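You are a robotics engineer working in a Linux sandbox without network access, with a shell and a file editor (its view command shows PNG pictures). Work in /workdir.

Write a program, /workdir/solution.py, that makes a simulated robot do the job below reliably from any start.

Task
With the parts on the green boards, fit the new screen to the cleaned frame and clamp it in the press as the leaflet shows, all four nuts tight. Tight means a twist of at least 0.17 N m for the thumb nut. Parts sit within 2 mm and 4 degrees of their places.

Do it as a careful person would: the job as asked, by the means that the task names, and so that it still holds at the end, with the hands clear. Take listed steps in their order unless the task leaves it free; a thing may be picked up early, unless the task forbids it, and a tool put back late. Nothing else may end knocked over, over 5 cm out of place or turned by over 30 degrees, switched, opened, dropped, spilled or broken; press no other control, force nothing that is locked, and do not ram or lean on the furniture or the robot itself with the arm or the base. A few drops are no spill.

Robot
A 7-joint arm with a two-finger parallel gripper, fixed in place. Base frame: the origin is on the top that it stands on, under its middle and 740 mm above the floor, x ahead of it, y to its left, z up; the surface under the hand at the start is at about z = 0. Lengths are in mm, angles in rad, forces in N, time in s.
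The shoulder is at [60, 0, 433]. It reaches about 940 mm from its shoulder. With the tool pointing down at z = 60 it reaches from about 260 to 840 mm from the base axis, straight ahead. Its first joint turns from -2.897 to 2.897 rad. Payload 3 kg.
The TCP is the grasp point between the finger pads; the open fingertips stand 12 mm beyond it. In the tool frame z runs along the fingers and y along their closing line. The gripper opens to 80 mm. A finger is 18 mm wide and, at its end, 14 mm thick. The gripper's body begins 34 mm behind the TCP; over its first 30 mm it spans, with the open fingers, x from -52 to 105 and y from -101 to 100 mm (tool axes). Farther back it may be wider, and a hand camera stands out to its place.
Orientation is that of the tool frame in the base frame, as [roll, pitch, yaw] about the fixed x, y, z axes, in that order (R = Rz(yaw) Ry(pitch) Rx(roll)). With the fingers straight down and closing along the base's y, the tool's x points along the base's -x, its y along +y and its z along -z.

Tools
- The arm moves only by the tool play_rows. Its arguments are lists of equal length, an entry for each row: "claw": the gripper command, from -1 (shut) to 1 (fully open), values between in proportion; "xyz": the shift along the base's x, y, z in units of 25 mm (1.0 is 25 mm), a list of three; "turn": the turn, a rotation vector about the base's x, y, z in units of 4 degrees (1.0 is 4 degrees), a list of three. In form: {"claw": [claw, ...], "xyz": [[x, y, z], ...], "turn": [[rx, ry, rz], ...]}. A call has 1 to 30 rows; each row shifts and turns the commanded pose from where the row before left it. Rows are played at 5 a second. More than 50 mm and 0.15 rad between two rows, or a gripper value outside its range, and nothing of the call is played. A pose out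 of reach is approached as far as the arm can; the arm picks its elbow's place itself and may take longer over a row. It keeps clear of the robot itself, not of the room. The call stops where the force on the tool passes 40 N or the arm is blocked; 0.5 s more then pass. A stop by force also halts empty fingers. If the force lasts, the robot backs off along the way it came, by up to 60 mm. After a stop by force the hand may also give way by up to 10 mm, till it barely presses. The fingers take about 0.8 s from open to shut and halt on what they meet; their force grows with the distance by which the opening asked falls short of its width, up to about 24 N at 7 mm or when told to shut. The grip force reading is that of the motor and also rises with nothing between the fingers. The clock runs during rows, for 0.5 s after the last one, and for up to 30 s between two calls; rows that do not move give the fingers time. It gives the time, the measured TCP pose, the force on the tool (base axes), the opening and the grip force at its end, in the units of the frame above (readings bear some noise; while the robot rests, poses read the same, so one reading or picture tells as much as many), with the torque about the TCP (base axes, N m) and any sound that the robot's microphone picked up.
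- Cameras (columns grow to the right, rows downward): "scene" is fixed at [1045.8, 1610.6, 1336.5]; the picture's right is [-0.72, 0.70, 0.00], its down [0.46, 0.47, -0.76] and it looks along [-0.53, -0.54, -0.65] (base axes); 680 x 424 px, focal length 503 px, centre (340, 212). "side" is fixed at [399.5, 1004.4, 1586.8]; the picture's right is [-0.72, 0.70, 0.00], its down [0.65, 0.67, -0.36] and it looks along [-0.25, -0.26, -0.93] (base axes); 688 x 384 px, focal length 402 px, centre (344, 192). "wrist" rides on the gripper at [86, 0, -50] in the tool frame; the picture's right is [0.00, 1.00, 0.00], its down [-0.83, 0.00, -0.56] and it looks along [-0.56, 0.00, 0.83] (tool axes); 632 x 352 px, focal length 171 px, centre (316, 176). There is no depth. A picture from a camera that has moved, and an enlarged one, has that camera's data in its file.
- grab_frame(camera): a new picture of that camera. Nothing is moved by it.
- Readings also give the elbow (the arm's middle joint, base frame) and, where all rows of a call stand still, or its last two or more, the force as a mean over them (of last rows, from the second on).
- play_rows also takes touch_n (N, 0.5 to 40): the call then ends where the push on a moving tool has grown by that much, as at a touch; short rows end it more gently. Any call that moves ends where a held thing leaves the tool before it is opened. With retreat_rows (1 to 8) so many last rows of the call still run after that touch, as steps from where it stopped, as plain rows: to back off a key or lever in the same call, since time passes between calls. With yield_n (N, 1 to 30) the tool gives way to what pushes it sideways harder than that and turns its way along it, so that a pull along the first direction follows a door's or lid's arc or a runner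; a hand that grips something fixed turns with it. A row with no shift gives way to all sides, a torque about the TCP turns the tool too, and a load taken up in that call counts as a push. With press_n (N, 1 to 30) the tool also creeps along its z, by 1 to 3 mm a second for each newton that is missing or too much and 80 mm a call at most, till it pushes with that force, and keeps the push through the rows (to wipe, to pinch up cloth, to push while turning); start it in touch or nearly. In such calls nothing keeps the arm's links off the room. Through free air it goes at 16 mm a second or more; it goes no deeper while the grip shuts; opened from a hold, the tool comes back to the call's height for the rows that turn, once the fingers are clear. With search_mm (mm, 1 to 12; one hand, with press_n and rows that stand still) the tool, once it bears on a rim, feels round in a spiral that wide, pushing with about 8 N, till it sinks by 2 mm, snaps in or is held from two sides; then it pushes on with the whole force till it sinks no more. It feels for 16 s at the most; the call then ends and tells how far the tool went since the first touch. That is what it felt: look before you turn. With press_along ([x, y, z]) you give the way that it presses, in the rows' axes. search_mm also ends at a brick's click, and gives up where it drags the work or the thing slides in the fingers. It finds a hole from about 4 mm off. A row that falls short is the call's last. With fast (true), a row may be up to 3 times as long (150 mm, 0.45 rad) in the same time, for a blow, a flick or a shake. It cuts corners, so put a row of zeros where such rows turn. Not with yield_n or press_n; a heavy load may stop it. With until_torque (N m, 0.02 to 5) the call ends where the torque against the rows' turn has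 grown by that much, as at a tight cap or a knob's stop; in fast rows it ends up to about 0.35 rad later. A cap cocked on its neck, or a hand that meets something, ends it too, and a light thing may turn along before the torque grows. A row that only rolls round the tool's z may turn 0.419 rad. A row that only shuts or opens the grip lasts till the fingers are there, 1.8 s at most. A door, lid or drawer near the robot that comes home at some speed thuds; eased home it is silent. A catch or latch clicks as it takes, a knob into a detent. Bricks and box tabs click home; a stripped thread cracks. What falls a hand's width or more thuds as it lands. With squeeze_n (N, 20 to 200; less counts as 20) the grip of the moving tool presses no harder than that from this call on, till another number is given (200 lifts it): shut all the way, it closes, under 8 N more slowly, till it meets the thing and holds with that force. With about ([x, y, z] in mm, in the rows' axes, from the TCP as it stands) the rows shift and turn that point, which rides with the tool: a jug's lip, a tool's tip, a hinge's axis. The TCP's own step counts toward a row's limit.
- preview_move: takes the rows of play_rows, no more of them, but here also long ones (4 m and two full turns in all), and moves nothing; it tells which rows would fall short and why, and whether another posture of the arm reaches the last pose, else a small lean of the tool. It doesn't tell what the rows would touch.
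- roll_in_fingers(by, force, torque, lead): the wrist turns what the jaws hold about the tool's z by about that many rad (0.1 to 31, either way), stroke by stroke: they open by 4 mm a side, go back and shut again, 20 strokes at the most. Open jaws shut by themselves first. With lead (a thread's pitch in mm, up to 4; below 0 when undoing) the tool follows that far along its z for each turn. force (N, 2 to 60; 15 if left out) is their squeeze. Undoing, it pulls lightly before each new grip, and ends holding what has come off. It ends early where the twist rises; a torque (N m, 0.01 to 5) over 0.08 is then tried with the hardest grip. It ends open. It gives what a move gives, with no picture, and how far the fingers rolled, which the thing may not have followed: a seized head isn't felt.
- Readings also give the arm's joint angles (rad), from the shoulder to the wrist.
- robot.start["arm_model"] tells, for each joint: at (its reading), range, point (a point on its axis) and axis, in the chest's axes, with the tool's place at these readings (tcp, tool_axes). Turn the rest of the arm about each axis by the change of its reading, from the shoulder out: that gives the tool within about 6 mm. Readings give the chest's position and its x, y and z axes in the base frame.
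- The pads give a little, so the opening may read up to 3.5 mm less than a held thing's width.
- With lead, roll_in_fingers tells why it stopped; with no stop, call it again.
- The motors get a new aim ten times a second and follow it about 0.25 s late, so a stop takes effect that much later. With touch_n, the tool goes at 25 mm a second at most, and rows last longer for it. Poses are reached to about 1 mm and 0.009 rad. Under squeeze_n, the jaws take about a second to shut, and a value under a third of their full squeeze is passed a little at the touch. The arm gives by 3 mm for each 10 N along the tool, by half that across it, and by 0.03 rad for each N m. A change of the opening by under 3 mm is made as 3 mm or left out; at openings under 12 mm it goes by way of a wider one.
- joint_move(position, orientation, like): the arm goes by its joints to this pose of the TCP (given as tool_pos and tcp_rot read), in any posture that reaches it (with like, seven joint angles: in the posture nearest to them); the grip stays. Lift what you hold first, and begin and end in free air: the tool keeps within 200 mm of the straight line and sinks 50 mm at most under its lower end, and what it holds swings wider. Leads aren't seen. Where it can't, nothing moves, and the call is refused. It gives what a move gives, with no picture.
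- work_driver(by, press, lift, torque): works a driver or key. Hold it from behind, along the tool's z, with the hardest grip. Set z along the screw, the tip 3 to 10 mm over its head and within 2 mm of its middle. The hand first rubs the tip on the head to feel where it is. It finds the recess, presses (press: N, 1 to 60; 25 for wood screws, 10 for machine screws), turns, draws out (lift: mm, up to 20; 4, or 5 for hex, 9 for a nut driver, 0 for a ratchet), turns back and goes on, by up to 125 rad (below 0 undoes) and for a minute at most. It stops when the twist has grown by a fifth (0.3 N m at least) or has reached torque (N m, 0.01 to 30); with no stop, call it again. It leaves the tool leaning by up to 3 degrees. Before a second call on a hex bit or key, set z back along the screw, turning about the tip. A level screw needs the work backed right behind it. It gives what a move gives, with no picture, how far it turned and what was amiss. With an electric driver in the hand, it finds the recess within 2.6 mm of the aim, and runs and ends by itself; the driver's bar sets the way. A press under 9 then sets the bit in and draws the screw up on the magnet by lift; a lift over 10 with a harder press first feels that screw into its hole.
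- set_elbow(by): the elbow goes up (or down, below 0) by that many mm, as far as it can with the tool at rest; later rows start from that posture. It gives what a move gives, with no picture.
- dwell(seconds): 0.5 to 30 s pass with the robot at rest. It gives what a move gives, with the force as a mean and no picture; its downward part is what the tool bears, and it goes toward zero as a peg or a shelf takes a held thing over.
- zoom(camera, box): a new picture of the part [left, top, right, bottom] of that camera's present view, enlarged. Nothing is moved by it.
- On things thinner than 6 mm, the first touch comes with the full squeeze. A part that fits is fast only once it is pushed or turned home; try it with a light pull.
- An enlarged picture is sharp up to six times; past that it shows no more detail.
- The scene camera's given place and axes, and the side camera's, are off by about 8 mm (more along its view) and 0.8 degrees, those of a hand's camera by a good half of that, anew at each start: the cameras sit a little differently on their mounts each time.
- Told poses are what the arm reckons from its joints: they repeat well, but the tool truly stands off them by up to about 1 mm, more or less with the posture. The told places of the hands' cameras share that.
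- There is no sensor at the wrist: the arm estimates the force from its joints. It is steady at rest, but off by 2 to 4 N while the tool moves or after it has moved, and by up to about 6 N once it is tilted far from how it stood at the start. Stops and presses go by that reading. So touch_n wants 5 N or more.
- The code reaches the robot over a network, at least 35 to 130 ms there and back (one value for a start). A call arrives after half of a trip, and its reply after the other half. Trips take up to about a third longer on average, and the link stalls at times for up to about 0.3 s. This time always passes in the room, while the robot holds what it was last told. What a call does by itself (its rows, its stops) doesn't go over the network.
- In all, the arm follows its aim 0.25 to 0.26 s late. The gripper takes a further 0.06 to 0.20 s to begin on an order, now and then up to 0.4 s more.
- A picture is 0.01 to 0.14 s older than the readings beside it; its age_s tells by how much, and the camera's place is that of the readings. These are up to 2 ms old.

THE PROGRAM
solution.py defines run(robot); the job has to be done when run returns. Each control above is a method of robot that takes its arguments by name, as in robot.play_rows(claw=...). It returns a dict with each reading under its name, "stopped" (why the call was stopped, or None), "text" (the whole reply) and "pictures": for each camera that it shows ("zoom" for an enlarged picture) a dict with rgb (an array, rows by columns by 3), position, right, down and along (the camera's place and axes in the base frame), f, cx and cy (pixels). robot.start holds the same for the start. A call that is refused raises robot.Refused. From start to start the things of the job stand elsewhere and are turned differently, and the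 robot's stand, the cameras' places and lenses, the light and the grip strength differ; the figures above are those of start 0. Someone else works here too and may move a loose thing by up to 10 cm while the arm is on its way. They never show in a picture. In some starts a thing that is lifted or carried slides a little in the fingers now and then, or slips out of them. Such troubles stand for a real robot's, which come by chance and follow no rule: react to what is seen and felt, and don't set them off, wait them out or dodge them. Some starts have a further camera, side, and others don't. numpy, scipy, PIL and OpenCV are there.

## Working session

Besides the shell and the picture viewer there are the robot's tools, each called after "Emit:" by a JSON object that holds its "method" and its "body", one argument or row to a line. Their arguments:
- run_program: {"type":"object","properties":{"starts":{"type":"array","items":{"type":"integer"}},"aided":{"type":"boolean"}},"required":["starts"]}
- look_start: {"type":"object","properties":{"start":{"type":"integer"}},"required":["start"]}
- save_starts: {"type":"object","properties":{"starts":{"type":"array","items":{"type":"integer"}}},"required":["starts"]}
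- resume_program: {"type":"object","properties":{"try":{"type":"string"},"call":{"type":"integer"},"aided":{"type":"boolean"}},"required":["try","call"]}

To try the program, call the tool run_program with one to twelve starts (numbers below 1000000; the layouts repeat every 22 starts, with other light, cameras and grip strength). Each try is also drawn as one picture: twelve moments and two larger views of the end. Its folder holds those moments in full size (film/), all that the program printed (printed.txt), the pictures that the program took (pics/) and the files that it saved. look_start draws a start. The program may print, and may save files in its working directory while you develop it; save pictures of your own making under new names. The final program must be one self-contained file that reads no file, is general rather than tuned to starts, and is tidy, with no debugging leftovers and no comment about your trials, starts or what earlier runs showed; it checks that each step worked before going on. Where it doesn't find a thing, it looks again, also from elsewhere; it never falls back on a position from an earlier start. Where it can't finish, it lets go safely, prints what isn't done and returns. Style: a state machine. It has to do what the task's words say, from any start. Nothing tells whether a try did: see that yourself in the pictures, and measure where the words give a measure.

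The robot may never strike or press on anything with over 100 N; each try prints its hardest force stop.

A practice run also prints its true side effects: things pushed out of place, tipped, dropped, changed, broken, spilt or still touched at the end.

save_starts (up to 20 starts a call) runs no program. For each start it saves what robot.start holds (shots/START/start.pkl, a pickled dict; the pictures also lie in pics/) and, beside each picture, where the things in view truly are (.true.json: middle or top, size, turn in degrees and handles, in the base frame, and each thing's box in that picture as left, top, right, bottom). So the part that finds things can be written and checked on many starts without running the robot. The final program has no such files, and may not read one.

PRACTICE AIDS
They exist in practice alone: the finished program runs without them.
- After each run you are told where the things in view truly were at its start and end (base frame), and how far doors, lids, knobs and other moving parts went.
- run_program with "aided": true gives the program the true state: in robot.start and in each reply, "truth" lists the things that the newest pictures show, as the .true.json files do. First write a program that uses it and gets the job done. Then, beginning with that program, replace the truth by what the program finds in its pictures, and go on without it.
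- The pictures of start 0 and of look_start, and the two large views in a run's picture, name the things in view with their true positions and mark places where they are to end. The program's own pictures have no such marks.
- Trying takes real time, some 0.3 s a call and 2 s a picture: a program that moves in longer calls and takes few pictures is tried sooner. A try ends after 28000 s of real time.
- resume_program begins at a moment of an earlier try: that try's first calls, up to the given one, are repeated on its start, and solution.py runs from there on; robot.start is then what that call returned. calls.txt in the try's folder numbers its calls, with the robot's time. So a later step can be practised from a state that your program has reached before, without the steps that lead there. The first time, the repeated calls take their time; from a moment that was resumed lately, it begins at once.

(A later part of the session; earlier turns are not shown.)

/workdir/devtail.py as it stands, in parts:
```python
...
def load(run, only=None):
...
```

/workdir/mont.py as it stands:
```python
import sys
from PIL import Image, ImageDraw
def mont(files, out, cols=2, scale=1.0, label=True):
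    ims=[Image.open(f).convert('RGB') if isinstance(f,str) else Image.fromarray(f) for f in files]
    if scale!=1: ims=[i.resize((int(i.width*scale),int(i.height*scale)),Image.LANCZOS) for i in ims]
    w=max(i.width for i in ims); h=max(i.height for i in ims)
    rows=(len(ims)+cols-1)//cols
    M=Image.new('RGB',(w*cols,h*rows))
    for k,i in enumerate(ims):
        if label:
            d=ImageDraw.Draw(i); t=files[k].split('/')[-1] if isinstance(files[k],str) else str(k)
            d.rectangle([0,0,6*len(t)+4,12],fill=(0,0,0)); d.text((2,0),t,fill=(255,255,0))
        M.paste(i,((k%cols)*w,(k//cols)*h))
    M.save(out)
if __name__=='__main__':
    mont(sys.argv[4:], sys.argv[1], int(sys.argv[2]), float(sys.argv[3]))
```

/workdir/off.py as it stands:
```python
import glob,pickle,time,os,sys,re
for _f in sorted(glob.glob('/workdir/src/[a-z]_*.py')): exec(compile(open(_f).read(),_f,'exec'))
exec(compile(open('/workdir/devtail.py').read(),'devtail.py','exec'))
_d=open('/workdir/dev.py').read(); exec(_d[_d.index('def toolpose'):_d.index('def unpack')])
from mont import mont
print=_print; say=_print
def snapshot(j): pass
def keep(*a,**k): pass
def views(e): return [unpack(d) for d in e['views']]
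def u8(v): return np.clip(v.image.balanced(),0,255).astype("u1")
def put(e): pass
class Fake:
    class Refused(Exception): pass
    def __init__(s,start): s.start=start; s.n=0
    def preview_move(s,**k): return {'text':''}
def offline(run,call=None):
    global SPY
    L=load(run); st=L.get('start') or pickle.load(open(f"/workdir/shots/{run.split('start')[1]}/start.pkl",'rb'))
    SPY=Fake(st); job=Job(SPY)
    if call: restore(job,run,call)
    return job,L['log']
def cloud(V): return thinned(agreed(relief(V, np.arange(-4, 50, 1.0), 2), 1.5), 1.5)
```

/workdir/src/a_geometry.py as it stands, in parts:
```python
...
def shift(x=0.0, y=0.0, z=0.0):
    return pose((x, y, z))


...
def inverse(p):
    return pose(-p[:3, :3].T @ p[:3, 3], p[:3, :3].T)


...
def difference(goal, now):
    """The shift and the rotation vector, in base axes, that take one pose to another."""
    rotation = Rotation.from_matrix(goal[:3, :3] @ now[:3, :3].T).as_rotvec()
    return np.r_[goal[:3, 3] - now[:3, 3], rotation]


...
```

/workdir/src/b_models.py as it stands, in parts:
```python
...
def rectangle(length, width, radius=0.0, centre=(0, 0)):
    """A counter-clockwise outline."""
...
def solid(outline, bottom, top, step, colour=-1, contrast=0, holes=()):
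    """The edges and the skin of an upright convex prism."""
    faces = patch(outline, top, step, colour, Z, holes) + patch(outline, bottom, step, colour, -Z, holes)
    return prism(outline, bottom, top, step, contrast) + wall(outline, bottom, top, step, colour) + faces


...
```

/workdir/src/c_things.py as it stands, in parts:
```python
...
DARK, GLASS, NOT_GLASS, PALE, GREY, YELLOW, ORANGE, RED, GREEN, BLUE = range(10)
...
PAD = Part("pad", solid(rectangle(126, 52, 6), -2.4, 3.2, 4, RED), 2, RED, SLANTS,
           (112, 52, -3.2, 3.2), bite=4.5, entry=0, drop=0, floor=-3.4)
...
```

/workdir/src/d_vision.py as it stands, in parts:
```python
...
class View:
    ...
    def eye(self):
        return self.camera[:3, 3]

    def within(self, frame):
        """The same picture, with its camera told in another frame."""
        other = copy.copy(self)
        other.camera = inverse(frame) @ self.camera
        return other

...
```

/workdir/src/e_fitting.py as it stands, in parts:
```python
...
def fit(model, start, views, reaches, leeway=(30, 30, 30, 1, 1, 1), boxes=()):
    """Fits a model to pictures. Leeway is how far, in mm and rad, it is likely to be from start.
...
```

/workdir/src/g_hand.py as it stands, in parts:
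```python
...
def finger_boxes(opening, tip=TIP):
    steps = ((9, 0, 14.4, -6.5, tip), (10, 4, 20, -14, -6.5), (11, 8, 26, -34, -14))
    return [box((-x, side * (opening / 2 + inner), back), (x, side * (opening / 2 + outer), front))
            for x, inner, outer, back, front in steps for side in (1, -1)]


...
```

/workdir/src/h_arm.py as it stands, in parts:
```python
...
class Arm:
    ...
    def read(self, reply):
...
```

View /workdir/v/a.png

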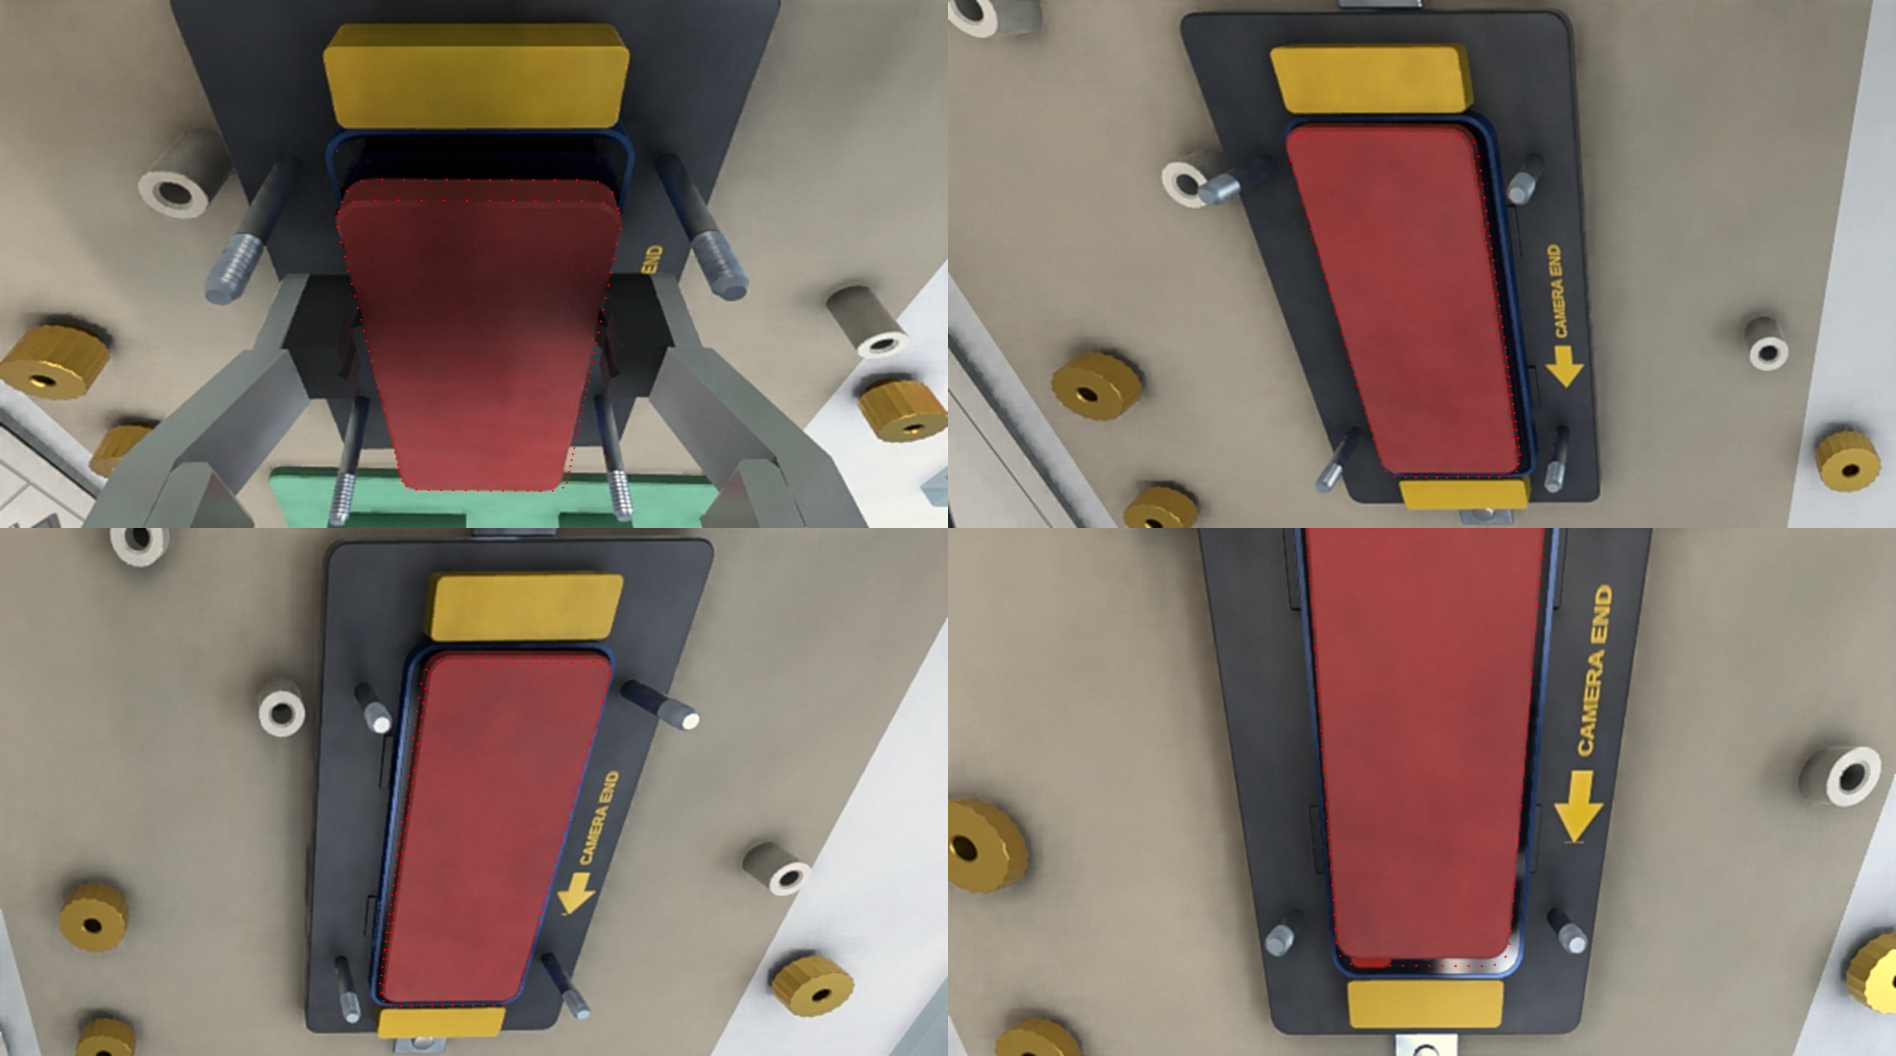

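```bash
cd /workdir && cat > q2.py <<'E'
exec(open('off.py').read())
for run in sys.argv[1:]:
    L=load(run,('hand pad','check pad'))['log']
    es=[e for e in L if e['tag']=='hand pad']
    if not es: continue
    e=es[-1]; v=views(e)[0]; held=inverse(e['hold']); local=v.within(v.tool); boxes=finger_boxes(e['opening'],9.2); out=[]
    c=[e for e in L if e['tag']=='check pad'][-1]; w,sh=max((fit(PAD.model,c['seat']@shift(x),views(c),(2,1.5,1,.8,.6),(3,3,3,.1,.1,.1)) for x in (-3,-1.5,0,1.5,3)),key=lambda r:r[1])
    used=difference(inverse(v.tool)@e['where'],held)
    for wd,ln in ((52,126),(51,126),(50,126),(49,126),(48,126)):
        M=solid(rectangle(ln, wd, 6), -2.4, 3.2, 4, RED)
        s,sh2=max((fit(M,shift(x,0,z)@held,[local],(2,1.5,1,.8,.6,.4),(3,.5,3,.05,.2,.02),boxes) for x,z in ((0,0),(-1.5,2),(1.5,0),(-1.5,0))),key=lambda r:r[1])
        d=difference(s,held); out.append('%d: %.1f %.1f %.2f'%(wd,d[0],d[2],sh2))
    print(run,'open',e['opening'],'used',used[[0,2]],'|',' | '.join(out),'| check',difference(inverse(c['seat'])@w,np.eye(4))[:3],'%.2f'%sh, 'flip' if held[0,0]*1<0 else '')
E
python3 q2.py $(grep 049 /tmp/rl) $(ls runs | grep 051_)
```

```text
049_start20 open 49.1 used [0.1 0.3] | 52: -0.3 2.0 0.72 | 51: -0.0 0.5 0.67 | 50: 0.6 -0.2 0.80 | 49: 1.2 -1.1 0.78 | 48: 1.8 -1.9 0.67 | check [-0.1  0.6  0.5] 0.72 
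049_start30 open 48.5 used [-0.1 -0.1] | 52: -0.6 2.1 0.67 | 51: -0.3 0.4 0.58 | 50: 0.0 -0.2 0.69 | 49: 0.4 -1.0 0.76 | 48: 0.9 -1.9 0.71 | check [ 0.5  0.4 -0.0] 0.80 flip
049_start43 open 49.5 used [0.3 0.6] | 52: 0.1 0.9 0.62 | 51: 0.6 0.1 0.71 | 50: 1.2 -0.8 0.83 | 49: 1.8 -1.7 0.73 | 48: 2.4 -2.5 0.62 | check [1.6 0.2 0.1] 0.59 
049_start56 open 48.8 used [-0.1 -0.1] | 52: -0.6 1.9 0.67 | 51: -0.1 0.8 0.70 | 50: 0.3 -0.3 0.69 | 49: 0.8 -1.4 0.76 | 48: 1.4 -2.3 0.72 | check [-0.5  0.4 -0.3] 0.71 flip
049_start61 open 49.2 used [0.2 0.2] | 52: 0.4 1.6 0.63 | 51: 0.2 0.8 0.74 | 50: 0.9 -0.1 0.85 | 49: 0.8 -0.9 0.73 | 48: 0.6 -1.8 0.55 | check [-0.4 -0.7 -0.5] 0.46 flip
049_start68 open 49.0 used [0.4 0.6] | 52: -0.3 1.6 0.63 | 51: 0.3 0.8 0.70 | 50: 1.0 -0.2 0.82 | 49: 1.7 -1.1 0.81 | 48: 2.4 -2.1 0.68 | check [-0.1 -0.6 -0.4] 0.66 flip
049_start69 open 49.5 used [0.2 0.4] | 52: 0.1 0.6 0.64 | 51: 0.2 -0.2 0.79 | 50: 0.2 -1.1 0.90 | 49: 0.2 -1.9 0.76 | 48: 2.0 -3.0 0.68 | check [-0.1  0.2  1.1] 0.57 flip
049_start80 open 48.5 used [-3.3  1.6] | 52: -4.1 1.8 0.73 | 51: -2.9 0.9 0.80 | 50: -1.1 -0.1 0.85 | 49: 1.4 -1.2 0.82 | 48: 2.7 -2.2 0.76 | check [ 3.7 -0.0  0.1] 0.72 
049_start81 open 48.4 used [-0.0 -0.0] | 52: -0.4 2.0 0.66 | 51: -0.0 0.7 0.66 | 50: 0.3 -0.5 0.74 | 49: 0.7 -1.4 0.80 | 48: 1.2 -2.2 0.71 | check [-0.2 -1.1  1.0] 0.70 
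051_start110 open 48.7 used [-3.0  1.5] | 52: -2.9 2.5 0.69 | 51: -1.9 1.3 0.66 | 50: -1.0 0.1 0.78 | 49: 0.5 -0.9 0.77 | 48: 1.8 -1.9 0.60 | check [ 2.3  0.2 -0.3] 0.86 
051_start111 open 48.6 used [-1.8  2.0] | 52: -1.8 2.0 0.74 | 51: -1.1 0.9 0.72 | 50: -0.6 -0.6 0.79 | 49: 0.1 -1.6 0.85 | 48: 0.8 -2.5 0.73 | check [-1.3 -0.2  0.1] 0.67 flip
051_start114 open 49.0 used [-0.7  1.9] | 52: -0.7 1.9 0.74 | 51: -0.2 0.8 0.71 | 50: 0.2 -0.4 0.78 | 49: 0.9 -1.3 0.81 | 48: 1.5 -2.1 0.69 | check [-0.9  0.2 -0.0] 0.74 flip
051_start117 open 48.7 used [0.7 2.3] | 52: 0.6 1.4 0.62 | 51: 0.9 0.6 0.69 | 50: 1.2 -0.2 0.82 | 49: 1.6 -1.1 0.81 | 48: 2.0 -2.0 0.69 | check [ 1.0 -0.0  0.1] 0.72 
051_start119 open 48.9 used [-0.7  2.9] | 52: -0.9 2.0 0.55 | 51: -0.4 1.2 0.62 | 50: 0.1 0.3 0.76 | 49: 0.7 -0.6 0.80 | 48: 1.0 -2.0 0.71 | check [ 0.1  0.9 -0.3] 0.72 flip
```

```bash
cd /workdir; wc -l src/*; cat src/m_hands.py
```

```text
    98 src/a_geometry.py
   157 src/b_models.py
   183 src/c_things.py
   133 src/d_vision.py
   127 src/e_fitting.py
   162 src/f_recognition.py
    91 src/g_hand.py
   245 src/h_arm.py
    80 src/i_bench.py
   276 src/j_scout.py
   256 src/k_grips.py
   172 src/l_finder.py
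   230 src/m_hands.py
   279 src/z_run.py
  2489 total


# ----------------------------------------------------------------------------------------------
# Handling parts.
# ----------------------------------------------------------------------------------------------

class Hands:
    """Takes parts up, sets them down, presses them home, and screws nuts on."""

    SEEN_TIP = 9.2
    REACHES = (2, 1.5, 1, 0.8, 0.6, 0.4)
    CORNERS = ((50, 16.5), (-50, -16.5))
    TORQUE = 0.28

    def __init__(self, scout, planner):
        self.scout, self.planner, self.arm, self.camera = scout, planner, scout.arm, scout.camera

    def fingers(self, tool):
        """The boxes by which the fingers hide things."""
        return [(tool @ middle, half) for middle, half in finger_boxes(self.arm.opening, self.SEEN_TIP)]

    def look_again(self, part, where, limit):
        """The pose of a part at a known height, from the hand's present place. It must be near where it was seen."""
        view, boxes = self.camera.shoot(place(where, 1.3 * part.points)), self.fingers(self.arm.tool)
        seen, _ = fit(part.model, where, [view], (limit, *self.REACHES), (3, 3, 0.05, 0.002, 0.002, 0.05), boxes)
        belief = credence(part, seen, [view], boxes)
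        say('  pre', difference(seen, where)[[0, 1, 5]] * (1, 1, 57.3), 'belief %.2f' % belief, truth_of(part, seen))  #D
        keep('pre ' + part.name, [view], where=seen)  #D
        if belief < 0.18 or np.linalg.norm((seen - where)[:3, 3]) > limit:
            raise Trouble(f"the {part.name} isn't where it was")
        return seen

    def gauge(self, grip, where, points):
        """Learns the height of a thin part by touching its top, and gives its pose. A height far from
        the one that was seen is taken to be that of something else."""
        arm, hover, resting = self.arm, self.arm.tool, self.planner.resting(grip, where, points)
        arm.set_opening(0)
        arm.move(shift(z=5) @ resting)
        height = arm.sound(resting)
        say('  gauge %.2f' % height, 'lean %.0f' % angle(resting[:3, 2], -Z), truth_of(grip.part, where))  #D
        arm.move(hover)
        arm.set_opening(grip.width + 2 * grip.gap)
        return self.look_again(grip.part, shift(z=height * (abs(height) < 2.5)) @ where, 2.5)

    def reach_for(self, grip, where):
        """Goes down until a part is between the open fingers."""
        arm, tool = self.arm, where @ grip.hold
        depth = TIP - place(inverse(grip.hold), grip.part.points)[:, 2].min()
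        tips = [(x, 0, TIP) for x in (-9, 9)]
        above = tool @ shift(z=-min(depth, 2 * grip.part.bite) - 2.5)
        arm.move(above)
        arm.settle(above, tips, grip.gap / 5, 4, 1)
        if not arm.feel(tool, 1.5):
            arm.settle(tool, tips, 0.7, 8 if grip.part.thin else 3, 0.3)
        say('  at', place(inverse(tool), arm.tool[:3, 3]), arm.force)  #D
        if place(inverse(arm.tool), tool[:3, 3])[2] > 0.45 * grip.part.bite:
            raise Trouble(f"the fingers didn't get down beside the {grip.part.name}")

    def shut_on(self, grip, where):
        arm = self.arm
        arm.set_opening(0)
        say('  shut', arm.opening, place(inverse(where @ grip.hold), arm.tool[:3, 3]), arm.force)  #D
        if not max(min(*grip.part.body[:2], grip.width) - 4.5, 4) < arm.opening < grip.width + 1.5:
            raise Trouble(f"the fingers didn't shut on the {grip.part.name}")
        offset = place(inverse(where @ grip.hold), arm.tool[:3, 3]) * (1, 0, 1)
        grip.hold, arm.holding = grip.hold @ shift(*offset), True

    def regard(self, grip):
        """Measures how the part sits in the fingers, in which it may have slid. Gives the picture."""
        part, held = grip.part, inverse(grip.hold)
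        view = self.camera.shoot(place(self.arm.tool @ held, 1.5 * part.points))
        back = self.camera.mount[:3, 3] - held[:3, 3]
        frame = shift(*held[:3, 3]) @ turn(Y, np.degrees(np.arctan2(back[0], back[2])))
        local, start, boxes = view.within(self.arm.tool @ frame), inverse(frame) @ held, self.fingers(inverse(frame))
        if not part.tiny:
            start = self.slid(part, start, local, boxes)
        seen, share = fit(part.model, start, [local], self.REACHES, (1, 0.5, 0.15, 0.01, 0.03, 0.01), boxes)
        say('  hand', difference(frame @ seen, held) * S6, 'share %.2f' % share, truth_of(part, self.arm.tool @ frame @ seen))  #D
        keep('hand ' + part.name, [view], where=self.arm.tool @ frame @ seen, hold=grip.hold, opening=self.arm.opening, mount=self.camera.mount)  #D
        if share < 0.15:
            raise Trouble(f"the {part.name} has shifted in the fingers")
        grip.hold = inverse(frame @ seen)
        return view

    def slid(self, part, held, view, boxes):
        """The pose to which a held part has slid between the pads, if it clearly has. The view is
        told in a frame whose z points to the camera and whose y is the fingers' closing line."""
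        step, span = np.clip(part.radius / 25, 0.5, 2), min(part.radius / 2, 14)
        turns = [lean @ held for lean in leans([Y], range(-24, 25, 6))]
        guesses = [held] + [guess for _, guess in search(part.model, [view], np.eye(4), turns, (span, step, span), step, 2)]
        fits = [fit(part.model, guess, [view], self.REACHES, (3, 0.5, 3, 0.05, 0.2, 0.02), boxes) for guess in guesses]
        beliefs = [share * (share + credence(part, where, [view], boxes)) for where, share in fits]
        best = fits[np.argmax(beliefs) if max(beliefs) > 1.4 * beliefs[0] else 0][0]
        slide = difference(best, held)
        say('  slide', slide * S6, np.round(100 * np.array(beliefs)).astype(int))  #D
        return best if np.linalg.norm(slide[:3]) > 1.7 or abs(slide[4]) > 0.06 else held

    def sight(self, view, grip, seat):
        """A seat in the frame, put right by a picture that shows the frame behind the held part."""
        frame = self.scout.frame
        boxes = self.fingers(self.arm.tool) + [(self.arm.tool @ middle, half) for middle, half in grip.load()]
        seen, share = fit(FRAME.model, frame, [view], self.REACHES, (3, 3, 0.02, 0.001, 0.001, 0.01), boxes)
        say('  sight', difference(inverse(frame) @ seen, np.eye(4))[[0, 1, 5]] * (1, 1, 57.3), '%.2f' % share)  #D
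        return seen @ inverse(frame) @ seat if share > 0.3 else seat

    def miss(self, grip, goal):
        """How far the held part is from a pose."""
        return (self.arm.tool @ inverse(grip.hold) - goal)[:3, 3]

    def aim(self, grip, goal, height):
        """Brings the held part exactly over a pose."""
        part = grip.part
        ends = place(inverse(grip.hold), [part.low, np.r_[part.high[:2], part.low[2]]])
        self.arm.settle(shift(z=height) @ goal @ grip.hold, ends, 0.35, 10)

    def set_down(self, grip, goal):
        """Carries the part to a place on the bench and lowers it until it lands."""
        try:
            self.scout.travel(shift(z=10) @ goal @ grip.hold, grip.load())
            self.arm.feel(shift(z=-2) @ goal @ grip.hold, 1.0, 6.0)
            say('  down', self.miss(grip, goal), self.arm.force)  #D
            if self.miss(grip, goal)[2] > 7:
                raise Obstructed("something lies there")
        except Obstructed:
            self.scout.note_obstacle(goal[:3, 3])
            raise

    def insert(self, grip, planned, berth):
        """Carries the part to its seat and lowers it as far as the fingers can go."""
        arm, part = self.arm, grip.part
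        self.scout.travel(shift(z=part.entry + 7) @ planned @ grip.hold, grip.load())
        for attempt in range(4):
            view = self.regard(grip)
            seat = self.sight(view, grip, planned) if part.thin else planned
            if angle((seat @ grip.hold)[:3, 2], -Z) > berth.lean + 4:
                raise Trouble(f"the {part.name} has turned in the fingers")
            least = part.entry - 2 if part is NUT else min(self.planner.shortfall(grip, seat @ grip.hold, berth), part.drop)
            self.aim(grip, seat, max(part.entry, least) + 1.5)
            say('  above', difference(inverse(seat) @ arm.tool @ inverse(grip.hold), np.eye(4)) * S6, 'least %.1f' % least)  #D
            arm.feel(shift(z=least - 1) @ seat @ grip.hold, 1.5 if part.entry > 12 else 0.7, 6.0)
            say('  down', arm.reply['stopped'] is not None, difference(inverse(seat) @ arm.tool @ inverse(grip.hold), np.eye(4)) * S6, arm.force)  #D
            if self.miss(grip, seat)[2] > least + 1.3 and not part.thin:
                arm.press(10, 10, search_mm=2.5)
                say('  search', difference(inverse(seat) @ arm.tool @ inverse(grip.hold), np.eye(4)) * S6, arm.force)  #D
            miss = self.miss(grip, seat)
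            drifted = part.thin and np.hypot(*miss[:2]) > 0.7 + 0.2 * attempt
            if miss[2] < max(least, part.entry * part.thin) + 1.5 and not drifted:
                if part is STOP:
                    arm.press(12)
                return
            arm.rise(part.entry + 7 - miss[2], 15)
        raise Obstructed(f"the {part.name} doesn't go into its place")

    def let_go(self):
        arm = self.arm
        arm.set_opening(arm.opening + 2 * PLAY + 1.5)
        arm.move(arm.tool @ shift(z=-15), stride=8)

    def land_thumb(self, point, level):
        """Sets the shut fingers down over a point in the frame, clear of its rim. Gives the pose
        that they would have on a level above its floor, and how far above that they have landed."""
        spot = self.scout.frame @ shift(*np.clip(point, *self.CORNERS[::-1]), FRAME_FLOOR + level + TIP)
        tools = [spot @ tool_down(yaw) for yaw in (90, -90)]
        points = self.scout.press_points()
        tool = min(tools, key=lambda tool: self.planner.strain(tool, points) + angle(tool[:3, 0], self.arm.tool[:3, 0]) / 100)
        self.scout.travel(shift(z=9) @ tool, opening=0)
        self.arm.settle(shift(z=9) @ tool, [(0, 0, TIP)], 1.0, 3, 2)
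        height = self.arm.sound(tool)
        say('  thumb', point, '%.2f' % height)  #D
        return tool, height

    def gauge_frame(self):
        """The frame's pose, with the height and the slope that the fingers feel on its floor."""
        heights = []
        for corner in self.CORNERS:
            heights.append(self.land_thumb(corner, 0)[1])
            self.arm.rise(10)
        across = np.r_[np.subtract(*self.CORNERS), 0]
        slope = np.degrees((heights[0] - heights[1]) / np.linalg.norm(across))
        return self.scout.frame @ shift(z=np.mean(heights)) @ turn(np.cross(across, Z), slope)

    def press_home(self, part, seat):
        """Presses a thin part into its place with the shut fingers. Tells whether it lies flush then."""
        middle = place(inverse(self.scout.frame), seat[:3, 3])
        level, flush = max(middle[2] + part.high[2] - FRAME_FLOOR, 0), True
        for point in self.CORNERS if part.large else [middle[:2]]:
            tool, height = self.land_thumb(point, level)
            for force in (9, 12, 15):
                if 0.6 < height < 4.8:
                    height = (self.arm.press(force, 10, search_mm=3) - tool)[2, 3]
                    say('  rub', force, '%.2f' % height, self.arm.reply['text'].split('\n')[-1][:150])  #D
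            flush &= height <= 0.6
            self.arm.rise(10)
        return flush

    def run_down(self):
        """Rolls the nut between the fingers until it meets the plate, and winds the wrist back."""
        arm = self.arm
        arm.holding = False
        for _ in range(3):
            stopped = arm.read(arm.robot.roll_in_fingers(by=31, force=15, torque=self.TORQUE, lead=1.0))
            say('  roll', arm.tool[:3, 3], arm.opening, [l for l in arm.reply['text'].split('\n') if l.startswith(('fingers', 'stro', 'stopp'))], arm.joints)  #D
            if stopped:
                break
        arm.set_opening(NUT.body[1] + 12)
        arm.play([np.r_[0, 0, 1.3, 0, 0, max(arm.joints[6] + 0.5, 0) / 18]] * 18)

    def wrench(self):
        """Turns the nut with the full squeeze, and tells whether it is tight.

        A loose nut follows the fingers. A tight one stands still and forces them apart as they ride over
        the corners of its rim, which takes about 0.25 N m; that is clearer than the arm's estimate of the twist.
        """
        arm, passed = self.arm, 0
        arm.set_opening(0)
        narrowest = arm.opening
        if abs(narrowest - NUT.body[1]) > 4.5:
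            raise Trouble("the fingers didn't shut on the nut")
        trace = [(arm.opening, arm.reply['ft_torque'][2])]  #D
        for _ in range(20):
            if passed == 2 or arm.play([np.r_[0, 0, 0, 0, 0, -np.radians(3.75)]] * 2):
                break
            trace.append((arm.opening, arm.reply['ft_torque'][2]))  #D
            if arm.opening > narrowest + 0.75:
                passed, narrowest = passed + 1, arm.opening
            narrowest = min(narrowest, arm.opening)
        say('  wrench', passed, ' '.join('%.1f/%d' % (o % 10, 100 * t) for o, t in trace))  #D
        arm.set_opening(NUT.body[1] + 10)
        arm.move(arm.tool @ shift(z=-15), stride=8)
        return passed == 2
```

```bash
cd /workdir; cat src/c_things.py src/l_finder.py
```

```text
# ----------------------------------------------------------------------------------------------
# The things of the job. The press's frame lies on its top, with x along the arrow; a part's
# frame lies in its middle, with the axes that it has in the press.
# ----------------------------------------------------------------------------------------------

DARK, GLASS, NOT_GLASS, PALE, GREY, YELLOW, ORANGE, RED, GREEN, BLUE = range(10)


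def corners(x, y):
    return [(x, y), (-x, y), (-x, -y), (x, -y)]


STUDS, STUD_HEIGHT = corners(52.2, 41.1), 33.0
PRESS_OUTLINE = rectangle(184.8, 108.6, 6)
READER_POCKET, EARPIECE_POCKET, SELFIE_POCKET = (-43.9, 0), (57.9, -16), (57.9, 0)
FRAME_FLOOR, FRAME_RIM = 2.75, 3.9


def press_model():
    arrow = np.array([(0, -3), (8, -3), (8, -7.5), (18.5, 0), (8, 7.5), (8, 3), (0, 3)]) + (12.95, 44.2)
    model = mark(PRESS_OUTLINE, -1.06, 5, -1) + mark(arrow, 0, 2, 1) + patch(arrow, 0, 2, YELLOW)
    model += patch(rectangle(170, 70), 0, 12, DARK)
    for hole, stud in zip(corners(76.85, 15.05), STUDS):
        model += mark(circle(5.1, hole), 0, 2, -1) + mark(circle(4.1, stud), STUD_HEIGHT, 2)
    return model


def press_points():
    """The press as an obstacle."""
    model = patch(PRESS_OUTLINE, 0, 3) + wall(PRESS_OUTLINE, -12, 0.5, 2)
    for stud, rib in zip(STUDS, corners(31, 32.5)):
        model += wall(circle(6, stud), 0, STUD_HEIGHT, 1.5) + patch(circle(6, stud), STUD_HEIGHT, 1)
        model += patch(rectangle(18, 3, 0, rib), 6.3, 1)
    return model.skin[:, POINT]


def stop_model():
    model = solid(rectangle(16, 49.9, 2.2), -1.35, 8.5, 2, YELLOW) + core(7.2, 24.2, -0.8, 8.2)
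    for y in (-15.05, 15.05):
        model += solid(circle(4.7, (0, y)), -7.6, -1.5, 1.5, GREY)
    return model


def frame_model():
    bay = [(-53.6, -23.15), (28.05, -23.15), (28.05, 23.15), (-53.6, 23.15),
           (-53.6, 9.3), (-34.85, 9.3), (-34.85, -9.3), (-53.6, -9.3)]
    dark = [np.array(bay), rectangle(17.45, 47.4, 1.5, (40.8, 0)), rectangle(8.7, 11.5, 2, (57.7, 17.4))]
    pockets = [rectangle(11.4, 12.4, 0, READER_POCKET), rectangle(7.4, 13.4, 0, EARPIECE_POCKET),
               rectangle(9.4, 9.4, 0, SELFIE_POCKET)]
    sheet = rectangle(120.6, 52.4, 2.5, (2.7, 0))
    recess = rectangle(133.4, 57.4, 6.8)
    model = solid(rectangle(136, 60, 8.2), -4, FRAME_RIM, 4, holes=[recess]) + mark(recess, FRAME_RIM, 5, -1)
    model += mark(sheet, FRAME_FLOOR, 3, 1) + patch(sheet, FRAME_FLOOR, 4, PALE, holes=dark + pockets)
    model += patch(dark[0], FRAME_FLOOR, 9, DARK)
    return sum((mark(outline, FRAME_FLOOR, 2.5, -1) for outline in dark + pockets), model)


def lens_model(length, width, lens, height, colour):
    model = solid(rectangle(length, width, 0.3), -1.8, 2, 1, colour, holes=[circle(lens + 0.5)])
    model += patch(circle(lens - 1.5), height, 1, GLASS) + patch(circle(lens - 1.5), -1.8, 1, NOT_GLASS, -Z)
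    return model + mark(circle(lens), height, 0.7, -1)


def earpiece_model():
    grille = rectangle(5.2, 11.2)
    model = solid(rectangle(6.9, 12.9, 0.3), -1.9, 1.9, 1, DARK, -1, [grille])
    return model + mark(grille, 1.9, 1, 1) + patch(grille, 1.9, 1.5, PALE) + patch(grille, -1.9, 1, DARK, -Z)


def screen_model():
    outline, tab = rectangle(133, 57, 6.6), rectangle(9.35, 12.6, 2, (59.8, -17.6))
    model = mark(outline, 1, 3, -1) + patch(outline, 1, 9, DARK, holes=[tab]) + patch(outline, 1, 4)
    return model + wall(outline, -1, 1, 2) + mark(tab, 1, 1.5) + patch(tab, 1, 2, RED)


def sleeve_model():
    model = solid(circle(13.9), -8, 8, 1.5, PALE, holes=[circle(8.3)])
    for side in (1, -1):
        model += mark(circle(8.3), 8 * side, 1.5, -1, side * Z) + mark(circle(6.55), 7.25 * side, 1, -1, side * Z)
    return model


def plate_model():
    model = solid(rectangle(137.8, 103.8, 6), -15, -7, 4) + solid(circle(21.8), -7, 15.2, 2.5, DARK, -1)
    return sum((mark(circle(7.1, stud), -7, 2) for stud in STUDS), model + core(7, 7, -7, 15))


def nut_model():
    bore = [circle(7.5)]
    model = solid(circle(24.2), -3.5, 7.5, 2, YELLOW, holes=bore) + solid(circle(14), -7.5, -3.5, 2, YELLOW, holes=bore)
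    model += mark(bore[0], 7.5, 1.2, -1) + mark(bore[0], -7.5, 1.2, -1, -Z)
    return model + core(8.3, 8.3, -3.2, 7.2) + core(8.3, 8.3, -3.2, 7.2).at(turn(Z, 45))


def board(length, width, z, gap):
    """The green board around a part that lies in its own place."""
    return skin_model(along(rectangle(length + 2 * gap, width + 2 * gap, gap), z, gap / 3)[0], Z, GREEN)


def leans(axes, angles):
    return [turn(axis, degrees) for axis in axes for degrees in angles]


def rolls(axis, angles, z):
    return [shift(z=z) @ turn(axis, degrees) @ shift(z=-z) for degrees in angles]


class Part:
    """A kind of part.

    folds: into how many like pieces a full turn about its z falls (0: it is round).
    sign: the colour, or the heights above the bench, by which it is first noticed.
    leans: how it may lie if it isn't upright. twins: other poses in which it looks much the same.
    body: the length, width, bottom and top of what the fingers hold.
    bite: how far below that top the fingertips should be.
    entry: how far above its seat it first meets something. drop: from how far it may be let go.
    floor: the height, from its seated middle, of what the fingertips would land on.
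    rests: the tilts at which it stays put on the bench. home: what is around it in its own place.
    """

    def __init__(self, name, model, folds, sign, leans, body, bite, entry, drop, floor,
                 rests=(0,), twins=(), home=None):
        self.name, self.model, self.folds, self.sign, self.leans = name, model, folds, sign, leans
        self.body, self.bite, self.entry, self.drop, self.floor = body, bite, entry, drop, floor
        self.rests, self.twins, self.home = rests, twins, home
        self.points = np.vstack([model.edges[:, POINT], model.skin[:, POINT]])
        self.low, self.high = self.points.min(0), self.points.max(0)
        self.radius = np.linalg.norm(self.points, axis=1).max()
        self.large, self.tiny, self.thin = self.radius > 50, self.radius < 10, body[3] - body[2] < 5
        self.round = not folds or (self.large and body[0] == body[1])

    def turns_at(self, rest, step):
        """The ways to lie at a tilt."""
        span = 360 if rest % 180 else 360 / self.folds if self.folds else 1
        return [turn(Z, yaw) @ turn(Y, rest) for yaw in np.arange(0, span, step)]

    def leaning_turns(self, step):
        return [turn(Z, yaw) @ lean for lean in self.leans for yaw in np.arange(0, 360, step)]

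    def like_turns(self):
        return [turn(Z, yaw) for yaw in np.arange(0, 360, 360 / (self.folds or 24))]

    def box(self, where):
        middle, half = box(self.low, self.high)
        return where @ middle, half


PRESS, PRESS_POINTS = press_model(), press_points()
SLANTS, TUMBLES = leans((X, Y), (8, -8)), leans((X, Y), (25, 50, 90)) + [turn(X, 180)]
STOP = Part("end stop", stop_model(), 2, YELLOW, leans([Y], (25, 70, 135, 180)) + leans([X], (15, 90)),
            (16, 50, -1.1, 8.5), bite=7, entry=7, drop=3, floor=-1.4, rests=(0, 50, 90), twins=rolls(Y, (90, 180, 270), 3.7))
FRAME = Part("frame", frame_model(), 1, (5, 30), SLANTS,
             (120, 60, -4, FRAME_RIM), bite=4.5, entry=10, drop=0, floor=-4.2, twins=[turn(Z, 180)])
READER = Part("fingerprint reader", lens_model(10.9, 11.9, 5.9, 2.1, ORANGE), 2, ORANGE, TUMBLES,
              (11, 12, -1.8, 2), bite=2.3, entry=4, drop=3.5, floor=2, rests=(0, 90), twins=[turn(Z, 90), turn(X, 180)])
EARPIECE = Part("earpiece", earpiece_model(), 2, (-1, 30), TUMBLES, (7, 13, -1.9, 1.9), bite=2.2, entry=4, drop=6, floor=2,
                rests=(0, 90), twins=[turn(X, 180)], home=board(7, 13, -2, 5))
SELFIE = Part("selfie camera", lens_model(8.7, 8.7, 6.5, 2.45, PALE), 4, (-1, 30), TUMBLES, (9, 9, -1.8, 2),
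              bite=2.4, entry=4, drop=4.5, floor=2.3, rests=(0, 90), twins=[turn(X, 180)], home=board(9, 9, -2, 5))
SCREEN = Part("screen", screen_model(), 1, (1, 30), SLANTS,
              (118, 57, -1, 1), bite=1.6, entry=1.2, drop=2.2, floor=0.25, twins=[turn(Z, 180)])
PAD = Part("pad", solid(rectangle(126, 52, 6), -2.4, 3.2, 4, RED), 2, RED, SLANTS,
           (112, 52, -3.2, 3.2), bite=4.5, entry=0, drop=0, floor=-3.4)
SLEEVE = Part("sleeve", sleeve_model(), 0, (9, 32), leans([Y], (25, 50, 70, 90)),
              (14, 14, -8, 8), bite=8, entry=33, drop=5, floor=-8, rests=(0, 90))
PLATE = Part("plate", plate_model(), 2, (26, 62), SLANTS, (22, 22, -7, 15.2), bite=16, entry=17, drop=0, floor=-7)
NUT = Part("thumb nut", nut_model(), 0, YELLOW, leans([Y], (20, 43, 65, 90, 135, 180)),
           (24.5, 24.5, -3.5, 7.5), bite=9, entry=9, drop=0, floor=-7.5, rests=(0, 90), twins=rolls(Y, [180], 2))

# The leaflet's steps: each part, what it is placed by (the press or the frame), and its seat there.
CROSSWISE = [STUDS[i] for i in (0, 2, 1, 3)]
STEPS = ([(STOP, PRESS, (x, 0, 1.5)) for x in (-76.85, 76.85)]
         + [(FRAME, PRESS, (0, 0, 4.3)),
            (READER, FRAME, (*READER_POCKET, FRAME_FLOOR - 2)),
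            (EARPIECE, FRAME, (*EARPIECE_POCKET, FRAME_FLOOR - 2)),
            (SELFIE, FRAME, (*SELFIE_POCKET, FRAME_FLOOR - 2.3)),
            (SCREEN, FRAME, (0, 0, FRAME_FLOOR + 0.9)),
            (PAD, FRAME, (0, 0, FRAME_FLOOR + 5.3))]
         + [(SLEEVE, PRESS, (*stud, 8)) for stud in STUDS]
         + [(PLATE, PRESS, (0, 0, 31))]
         + [(NUT, PRESS, (*stud, 31.5)) for stud in CROSSWISE])


# ----------------------------------------------------------------------------------------------
# Finding loose parts, and checking fitted ones.
# ----------------------------------------------------------------------------------------------

def take_note(notes, part):
    """Takes the oldest note on a kind of part from a list; None if there is none."""
    index = next((i for i, (other, _) in enumerate(notes) if other is part), None)
    return None if index is None else notes.pop(index)[1]


def in_place(part, where, seat):
    error = difference(inverse(seat) @ where, np.eye(4))
    turned = np.degrees(np.linalg.norm(error[3:6 if part.folds else 5]))
    aside, above = (3, 2.5) if part.thin else (2, 1.8)
    return np.hypot(*error[:2]) < aside and abs(error[2]) < above and turned < (3 if part.large else 8)


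class Finder:
    """Follows leads to loose parts, and looks anew when the leads run out.

    Its notes begin with a kind of part. left: where parts were last seen or set down. sighted: where
    parts have been seen. searched: where it has looked in vain. missed: the scores and points of leads
    that came to nothing. strangers: look-alikes. astray: about where a kind of part has been lost.
    A time is told as the number of surveys made until then.
    """

    CERTAIN = 0.48

    def __init__(self, scout):
        self.scout = scout
        self.left, self.sighted, self.searched, self.missed, self.strangers = [], [], [], [], []
        self.astray = {}

    def open_hunches(self, part, time):
        """The scores and points of a survey's hunches that nothing has explained since. Those in places
        that were searched before count for less."""
        known = [note for note in self.scout.fitted + self.left + self.strangers if note[0].sign == part.sign]
        known += [(other, where) for other, where, then in self.sighted if then > time and (other is part or not part.large)]
        hunches = self.scout.surveys[time].hunches(part)
        points = np.reshape([where[:3, 3] for _, where in hunches], (-1, 3))
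        for (score, _), point, gap in zip(hunches, points, distance_to(points, [other.box(where) for other, where in known])):
            looks = [then for other, spot, then in self.searched
                     if other is part and np.hypot(*(point - spot)[:2]) < 4 + 0.5 * part.radius]
            if gap > 3 and max(looks, default=0) <= time:
                yield score * 0.85 ** len(looks), point

    def leads(self, part):
        """The open hunches of all surveys, the best first. What is astray is likelier to be near where it was lost."""
        lost_at, lost_then = self.astray.get(part, (Z, np.inf))
        leads = []
        for time in range(1 if part.home and part not in self.astray else len(self.scout.surveys)):
            leads += [(score + 0.2 * (time >= lost_then) * np.exp(-np.hypot(*(point - lost_at)[:2]) / 100), score, point)
                      for score, point in self.open_hunches(part, time)]
        return [(score, point) for _, score, point in sorted(leads, key=lambda lead: -lead[0])]

    def on_press(self):
        """The small parts that lie loose on the press. Each is noted as left there."""
        def on_top(point):
            return (abs(place(inverse(self.scout.press), point)[:2]) < PRESS_OUTLINE.max(0)).all() and point[2] > 11

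        found = []
        for part in (STOP, READER, SLEEVE, NUT):
            count = sum(other is part for other, _, _ in STEPS[len(self.scout.fitted):])
            for _, point in self.leads(part)[:count]:
                sighting = self.examine(part, point) if on_top(point) else None
                if sighting is not None and on_top(sighting[0][:3, 3]):
                    found.insert(0, part)
                    self.left.insert(0, (part, sighting[0]))
                elif sighting is not None:
                    self.left.append((part, sighting[0]))
        return found

    def left_points(self):
        """Points of the parts that have been set down on the bench."""
        return np.vstack([np.zeros((0, 3))] + [place(where, part.points) for part, where in self.left])

    def lose(self, part, point):
        """Notes that a part is astray somewhere near a point."""
        self.missed.append((part, (np.inf, point)))

    def other_sides(self):
        return heading(-self.scout.arm.tool[:3, 0]) + np.arange(60, 301, 30)

    def examine(self, part, point):
        """Looks closely for a part near a point. Gives its pose and the points around it, or None."""
        time, spot, yaws = len(self.scout.surveys), point, ()
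        credible = 0.42 if part is SLEEVE else 0.33
        for needed in (self.CERTAIN, credible):
            try:
                views = self.scout.inspect(spot, part.large, yaws)
            except OutOfReach:
                break
            where, belief = recognise(part, views, spot)
            say('examine', part.name, spot, '->', where[:3, 3], 'tilt %.0f belief %.2f' % (tilt(where), belief), truth_of(part, where))  #D
            keep('look ' + part.name, views, where=where, point=spot)  #D
            if belief < 0.7 * credible:
                break
            if self.foreign(part, where, views):
                self.strangers.append((part, where))
                break
            if belief >= needed:
                self.sighted.append((part, where, time))
                return where, thinned(agreed(relief(views, np.arange(-4, 50, 1.0), 2), 1.5), 1.5)
            spot, yaws = where[:3, 3], self.other_sides()
        self.searched.append((part, point, time))
        return None

    def foreign(self, part, where, views):
        """Whether what was seen is fitted already, or is a look-alike: a sleeve, or a part on a blue board."""
        if any(other is part and np.linalg.norm((where - seat)[:3, 3]) < 6 for other, seat in self.scout.fitted):
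            return True
        if part.home is None:
            return False
        if part is SELFIE and recognise(SLEEVE, views, where[:3, 3] - 5 * Z)[1] > credence(part, where, views):
            return True
        return colour_at(place(where, part.home.skin[:, POINT]), views, BLUE) > 0.5

    def look_around(self, part, doubt):
        """Surveys the place of the best lead that came to nothing, if the other leads are poor beside it.
        Tells whether it did."""
        self.missed.sort(key=lambda note: -note[1][0])
        score = next((score for other, (score, _) in self.missed if other is part), 0)
        if not score or (score < np.inf and any(other > doubt * score for other, _ in self.leads(part))):
            return False
        point = take_note(self.missed, part)[1] * (1, 1, 0)
        self.astray[part] = point, len(self.scout.surveys)
        self.scout.survey_around(point)
        return True

    def find(self, part):
        """The pose of a loose part of a kind and the points around it."""
        misses, doubt = 0, 0.73
        while misses < 18:
            strangers, where = len(self.strangers), take_note(self.left, part)
            if where is None:
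                doubt = 0.73 if self.look_around(part, doubt) else doubt
                if misses in (8, 15) or not self.leads(part):
                    self.astray.setdefault(part, (Z, np.inf))
                    self.scout.survey_bench(45 * place(turn(Z, 100 * len(self.scout.surveys)), X))
                say('leads', part.name, [round(float(s), 2) for s, _ in self.leads(part)[:7]])  #D
            score, point = next(iter(self.leads(part)), (0, None)) if where is None else (np.inf, where[:3, 3])
            if point is None:
                break
            sighting = self.examine(part, point)
            if sighting is not None:
                self.astray.pop(part, None)
                return sighting
            if score == np.inf or len(self.strangers) == strangers:
                self.missed.append((part, (score, point)))
                misses, doubt = misses + 1, doubt + 0.07
        raise Trouble(f"no {part.name} is to be found")

    def measure(self, part, seat):
        """The pose of a part if it is in its seat, else None. In doubt it looks from another side, too."""
        boxes = [(seat @ shift(z=-1.5), np.array([12, 12, 2.5]))] if part.tiny else []
        leeway = (3, 3, 1, 0.002, 0.002, 0.1) if part.tiny else (3, 3, 3, 0.1, 0.1, 0.1)
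        starts, yaws = [(seat, 2)] + [(seat @ shift(*corner), 1.2) for corner in corners(1.2, 1.2)], ()
        for _ in range(2):
            views = self.scout.inspect(seat[:3, 3], part.large, yaws)
            fits = [fit(part.model, start, views, (reach, 1.2, 1, 0.8, 0.6), leeway, boxes)[0] for start, reach in starts]
            beliefs = [credence(part, where, views, boxes) for where in fits]
            where = fits[np.argmax(beliefs)]
            say('check', part.name, difference(inverse(seat) @ where, np.eye(4)) * S6, 'belief %.2f' % max(beliefs), truth_of(part, seat))  #D
            keep('check ' + part.name, views, where=where, seat=seat)  #D
            grille = place(where, grid((-1, 0, 1), range(-4, 5), 1.9).reshape(-1, 3))
            seen = max(beliefs) > 0.26 or (part is EARPIECE and colour_at(grille, views, PALE) > 0.5)
            if seen and in_place(part, where, seat) and not (part is STOP and pins_up(where, views)):
                return where
            yaws = self.other_sides()
        return None
```

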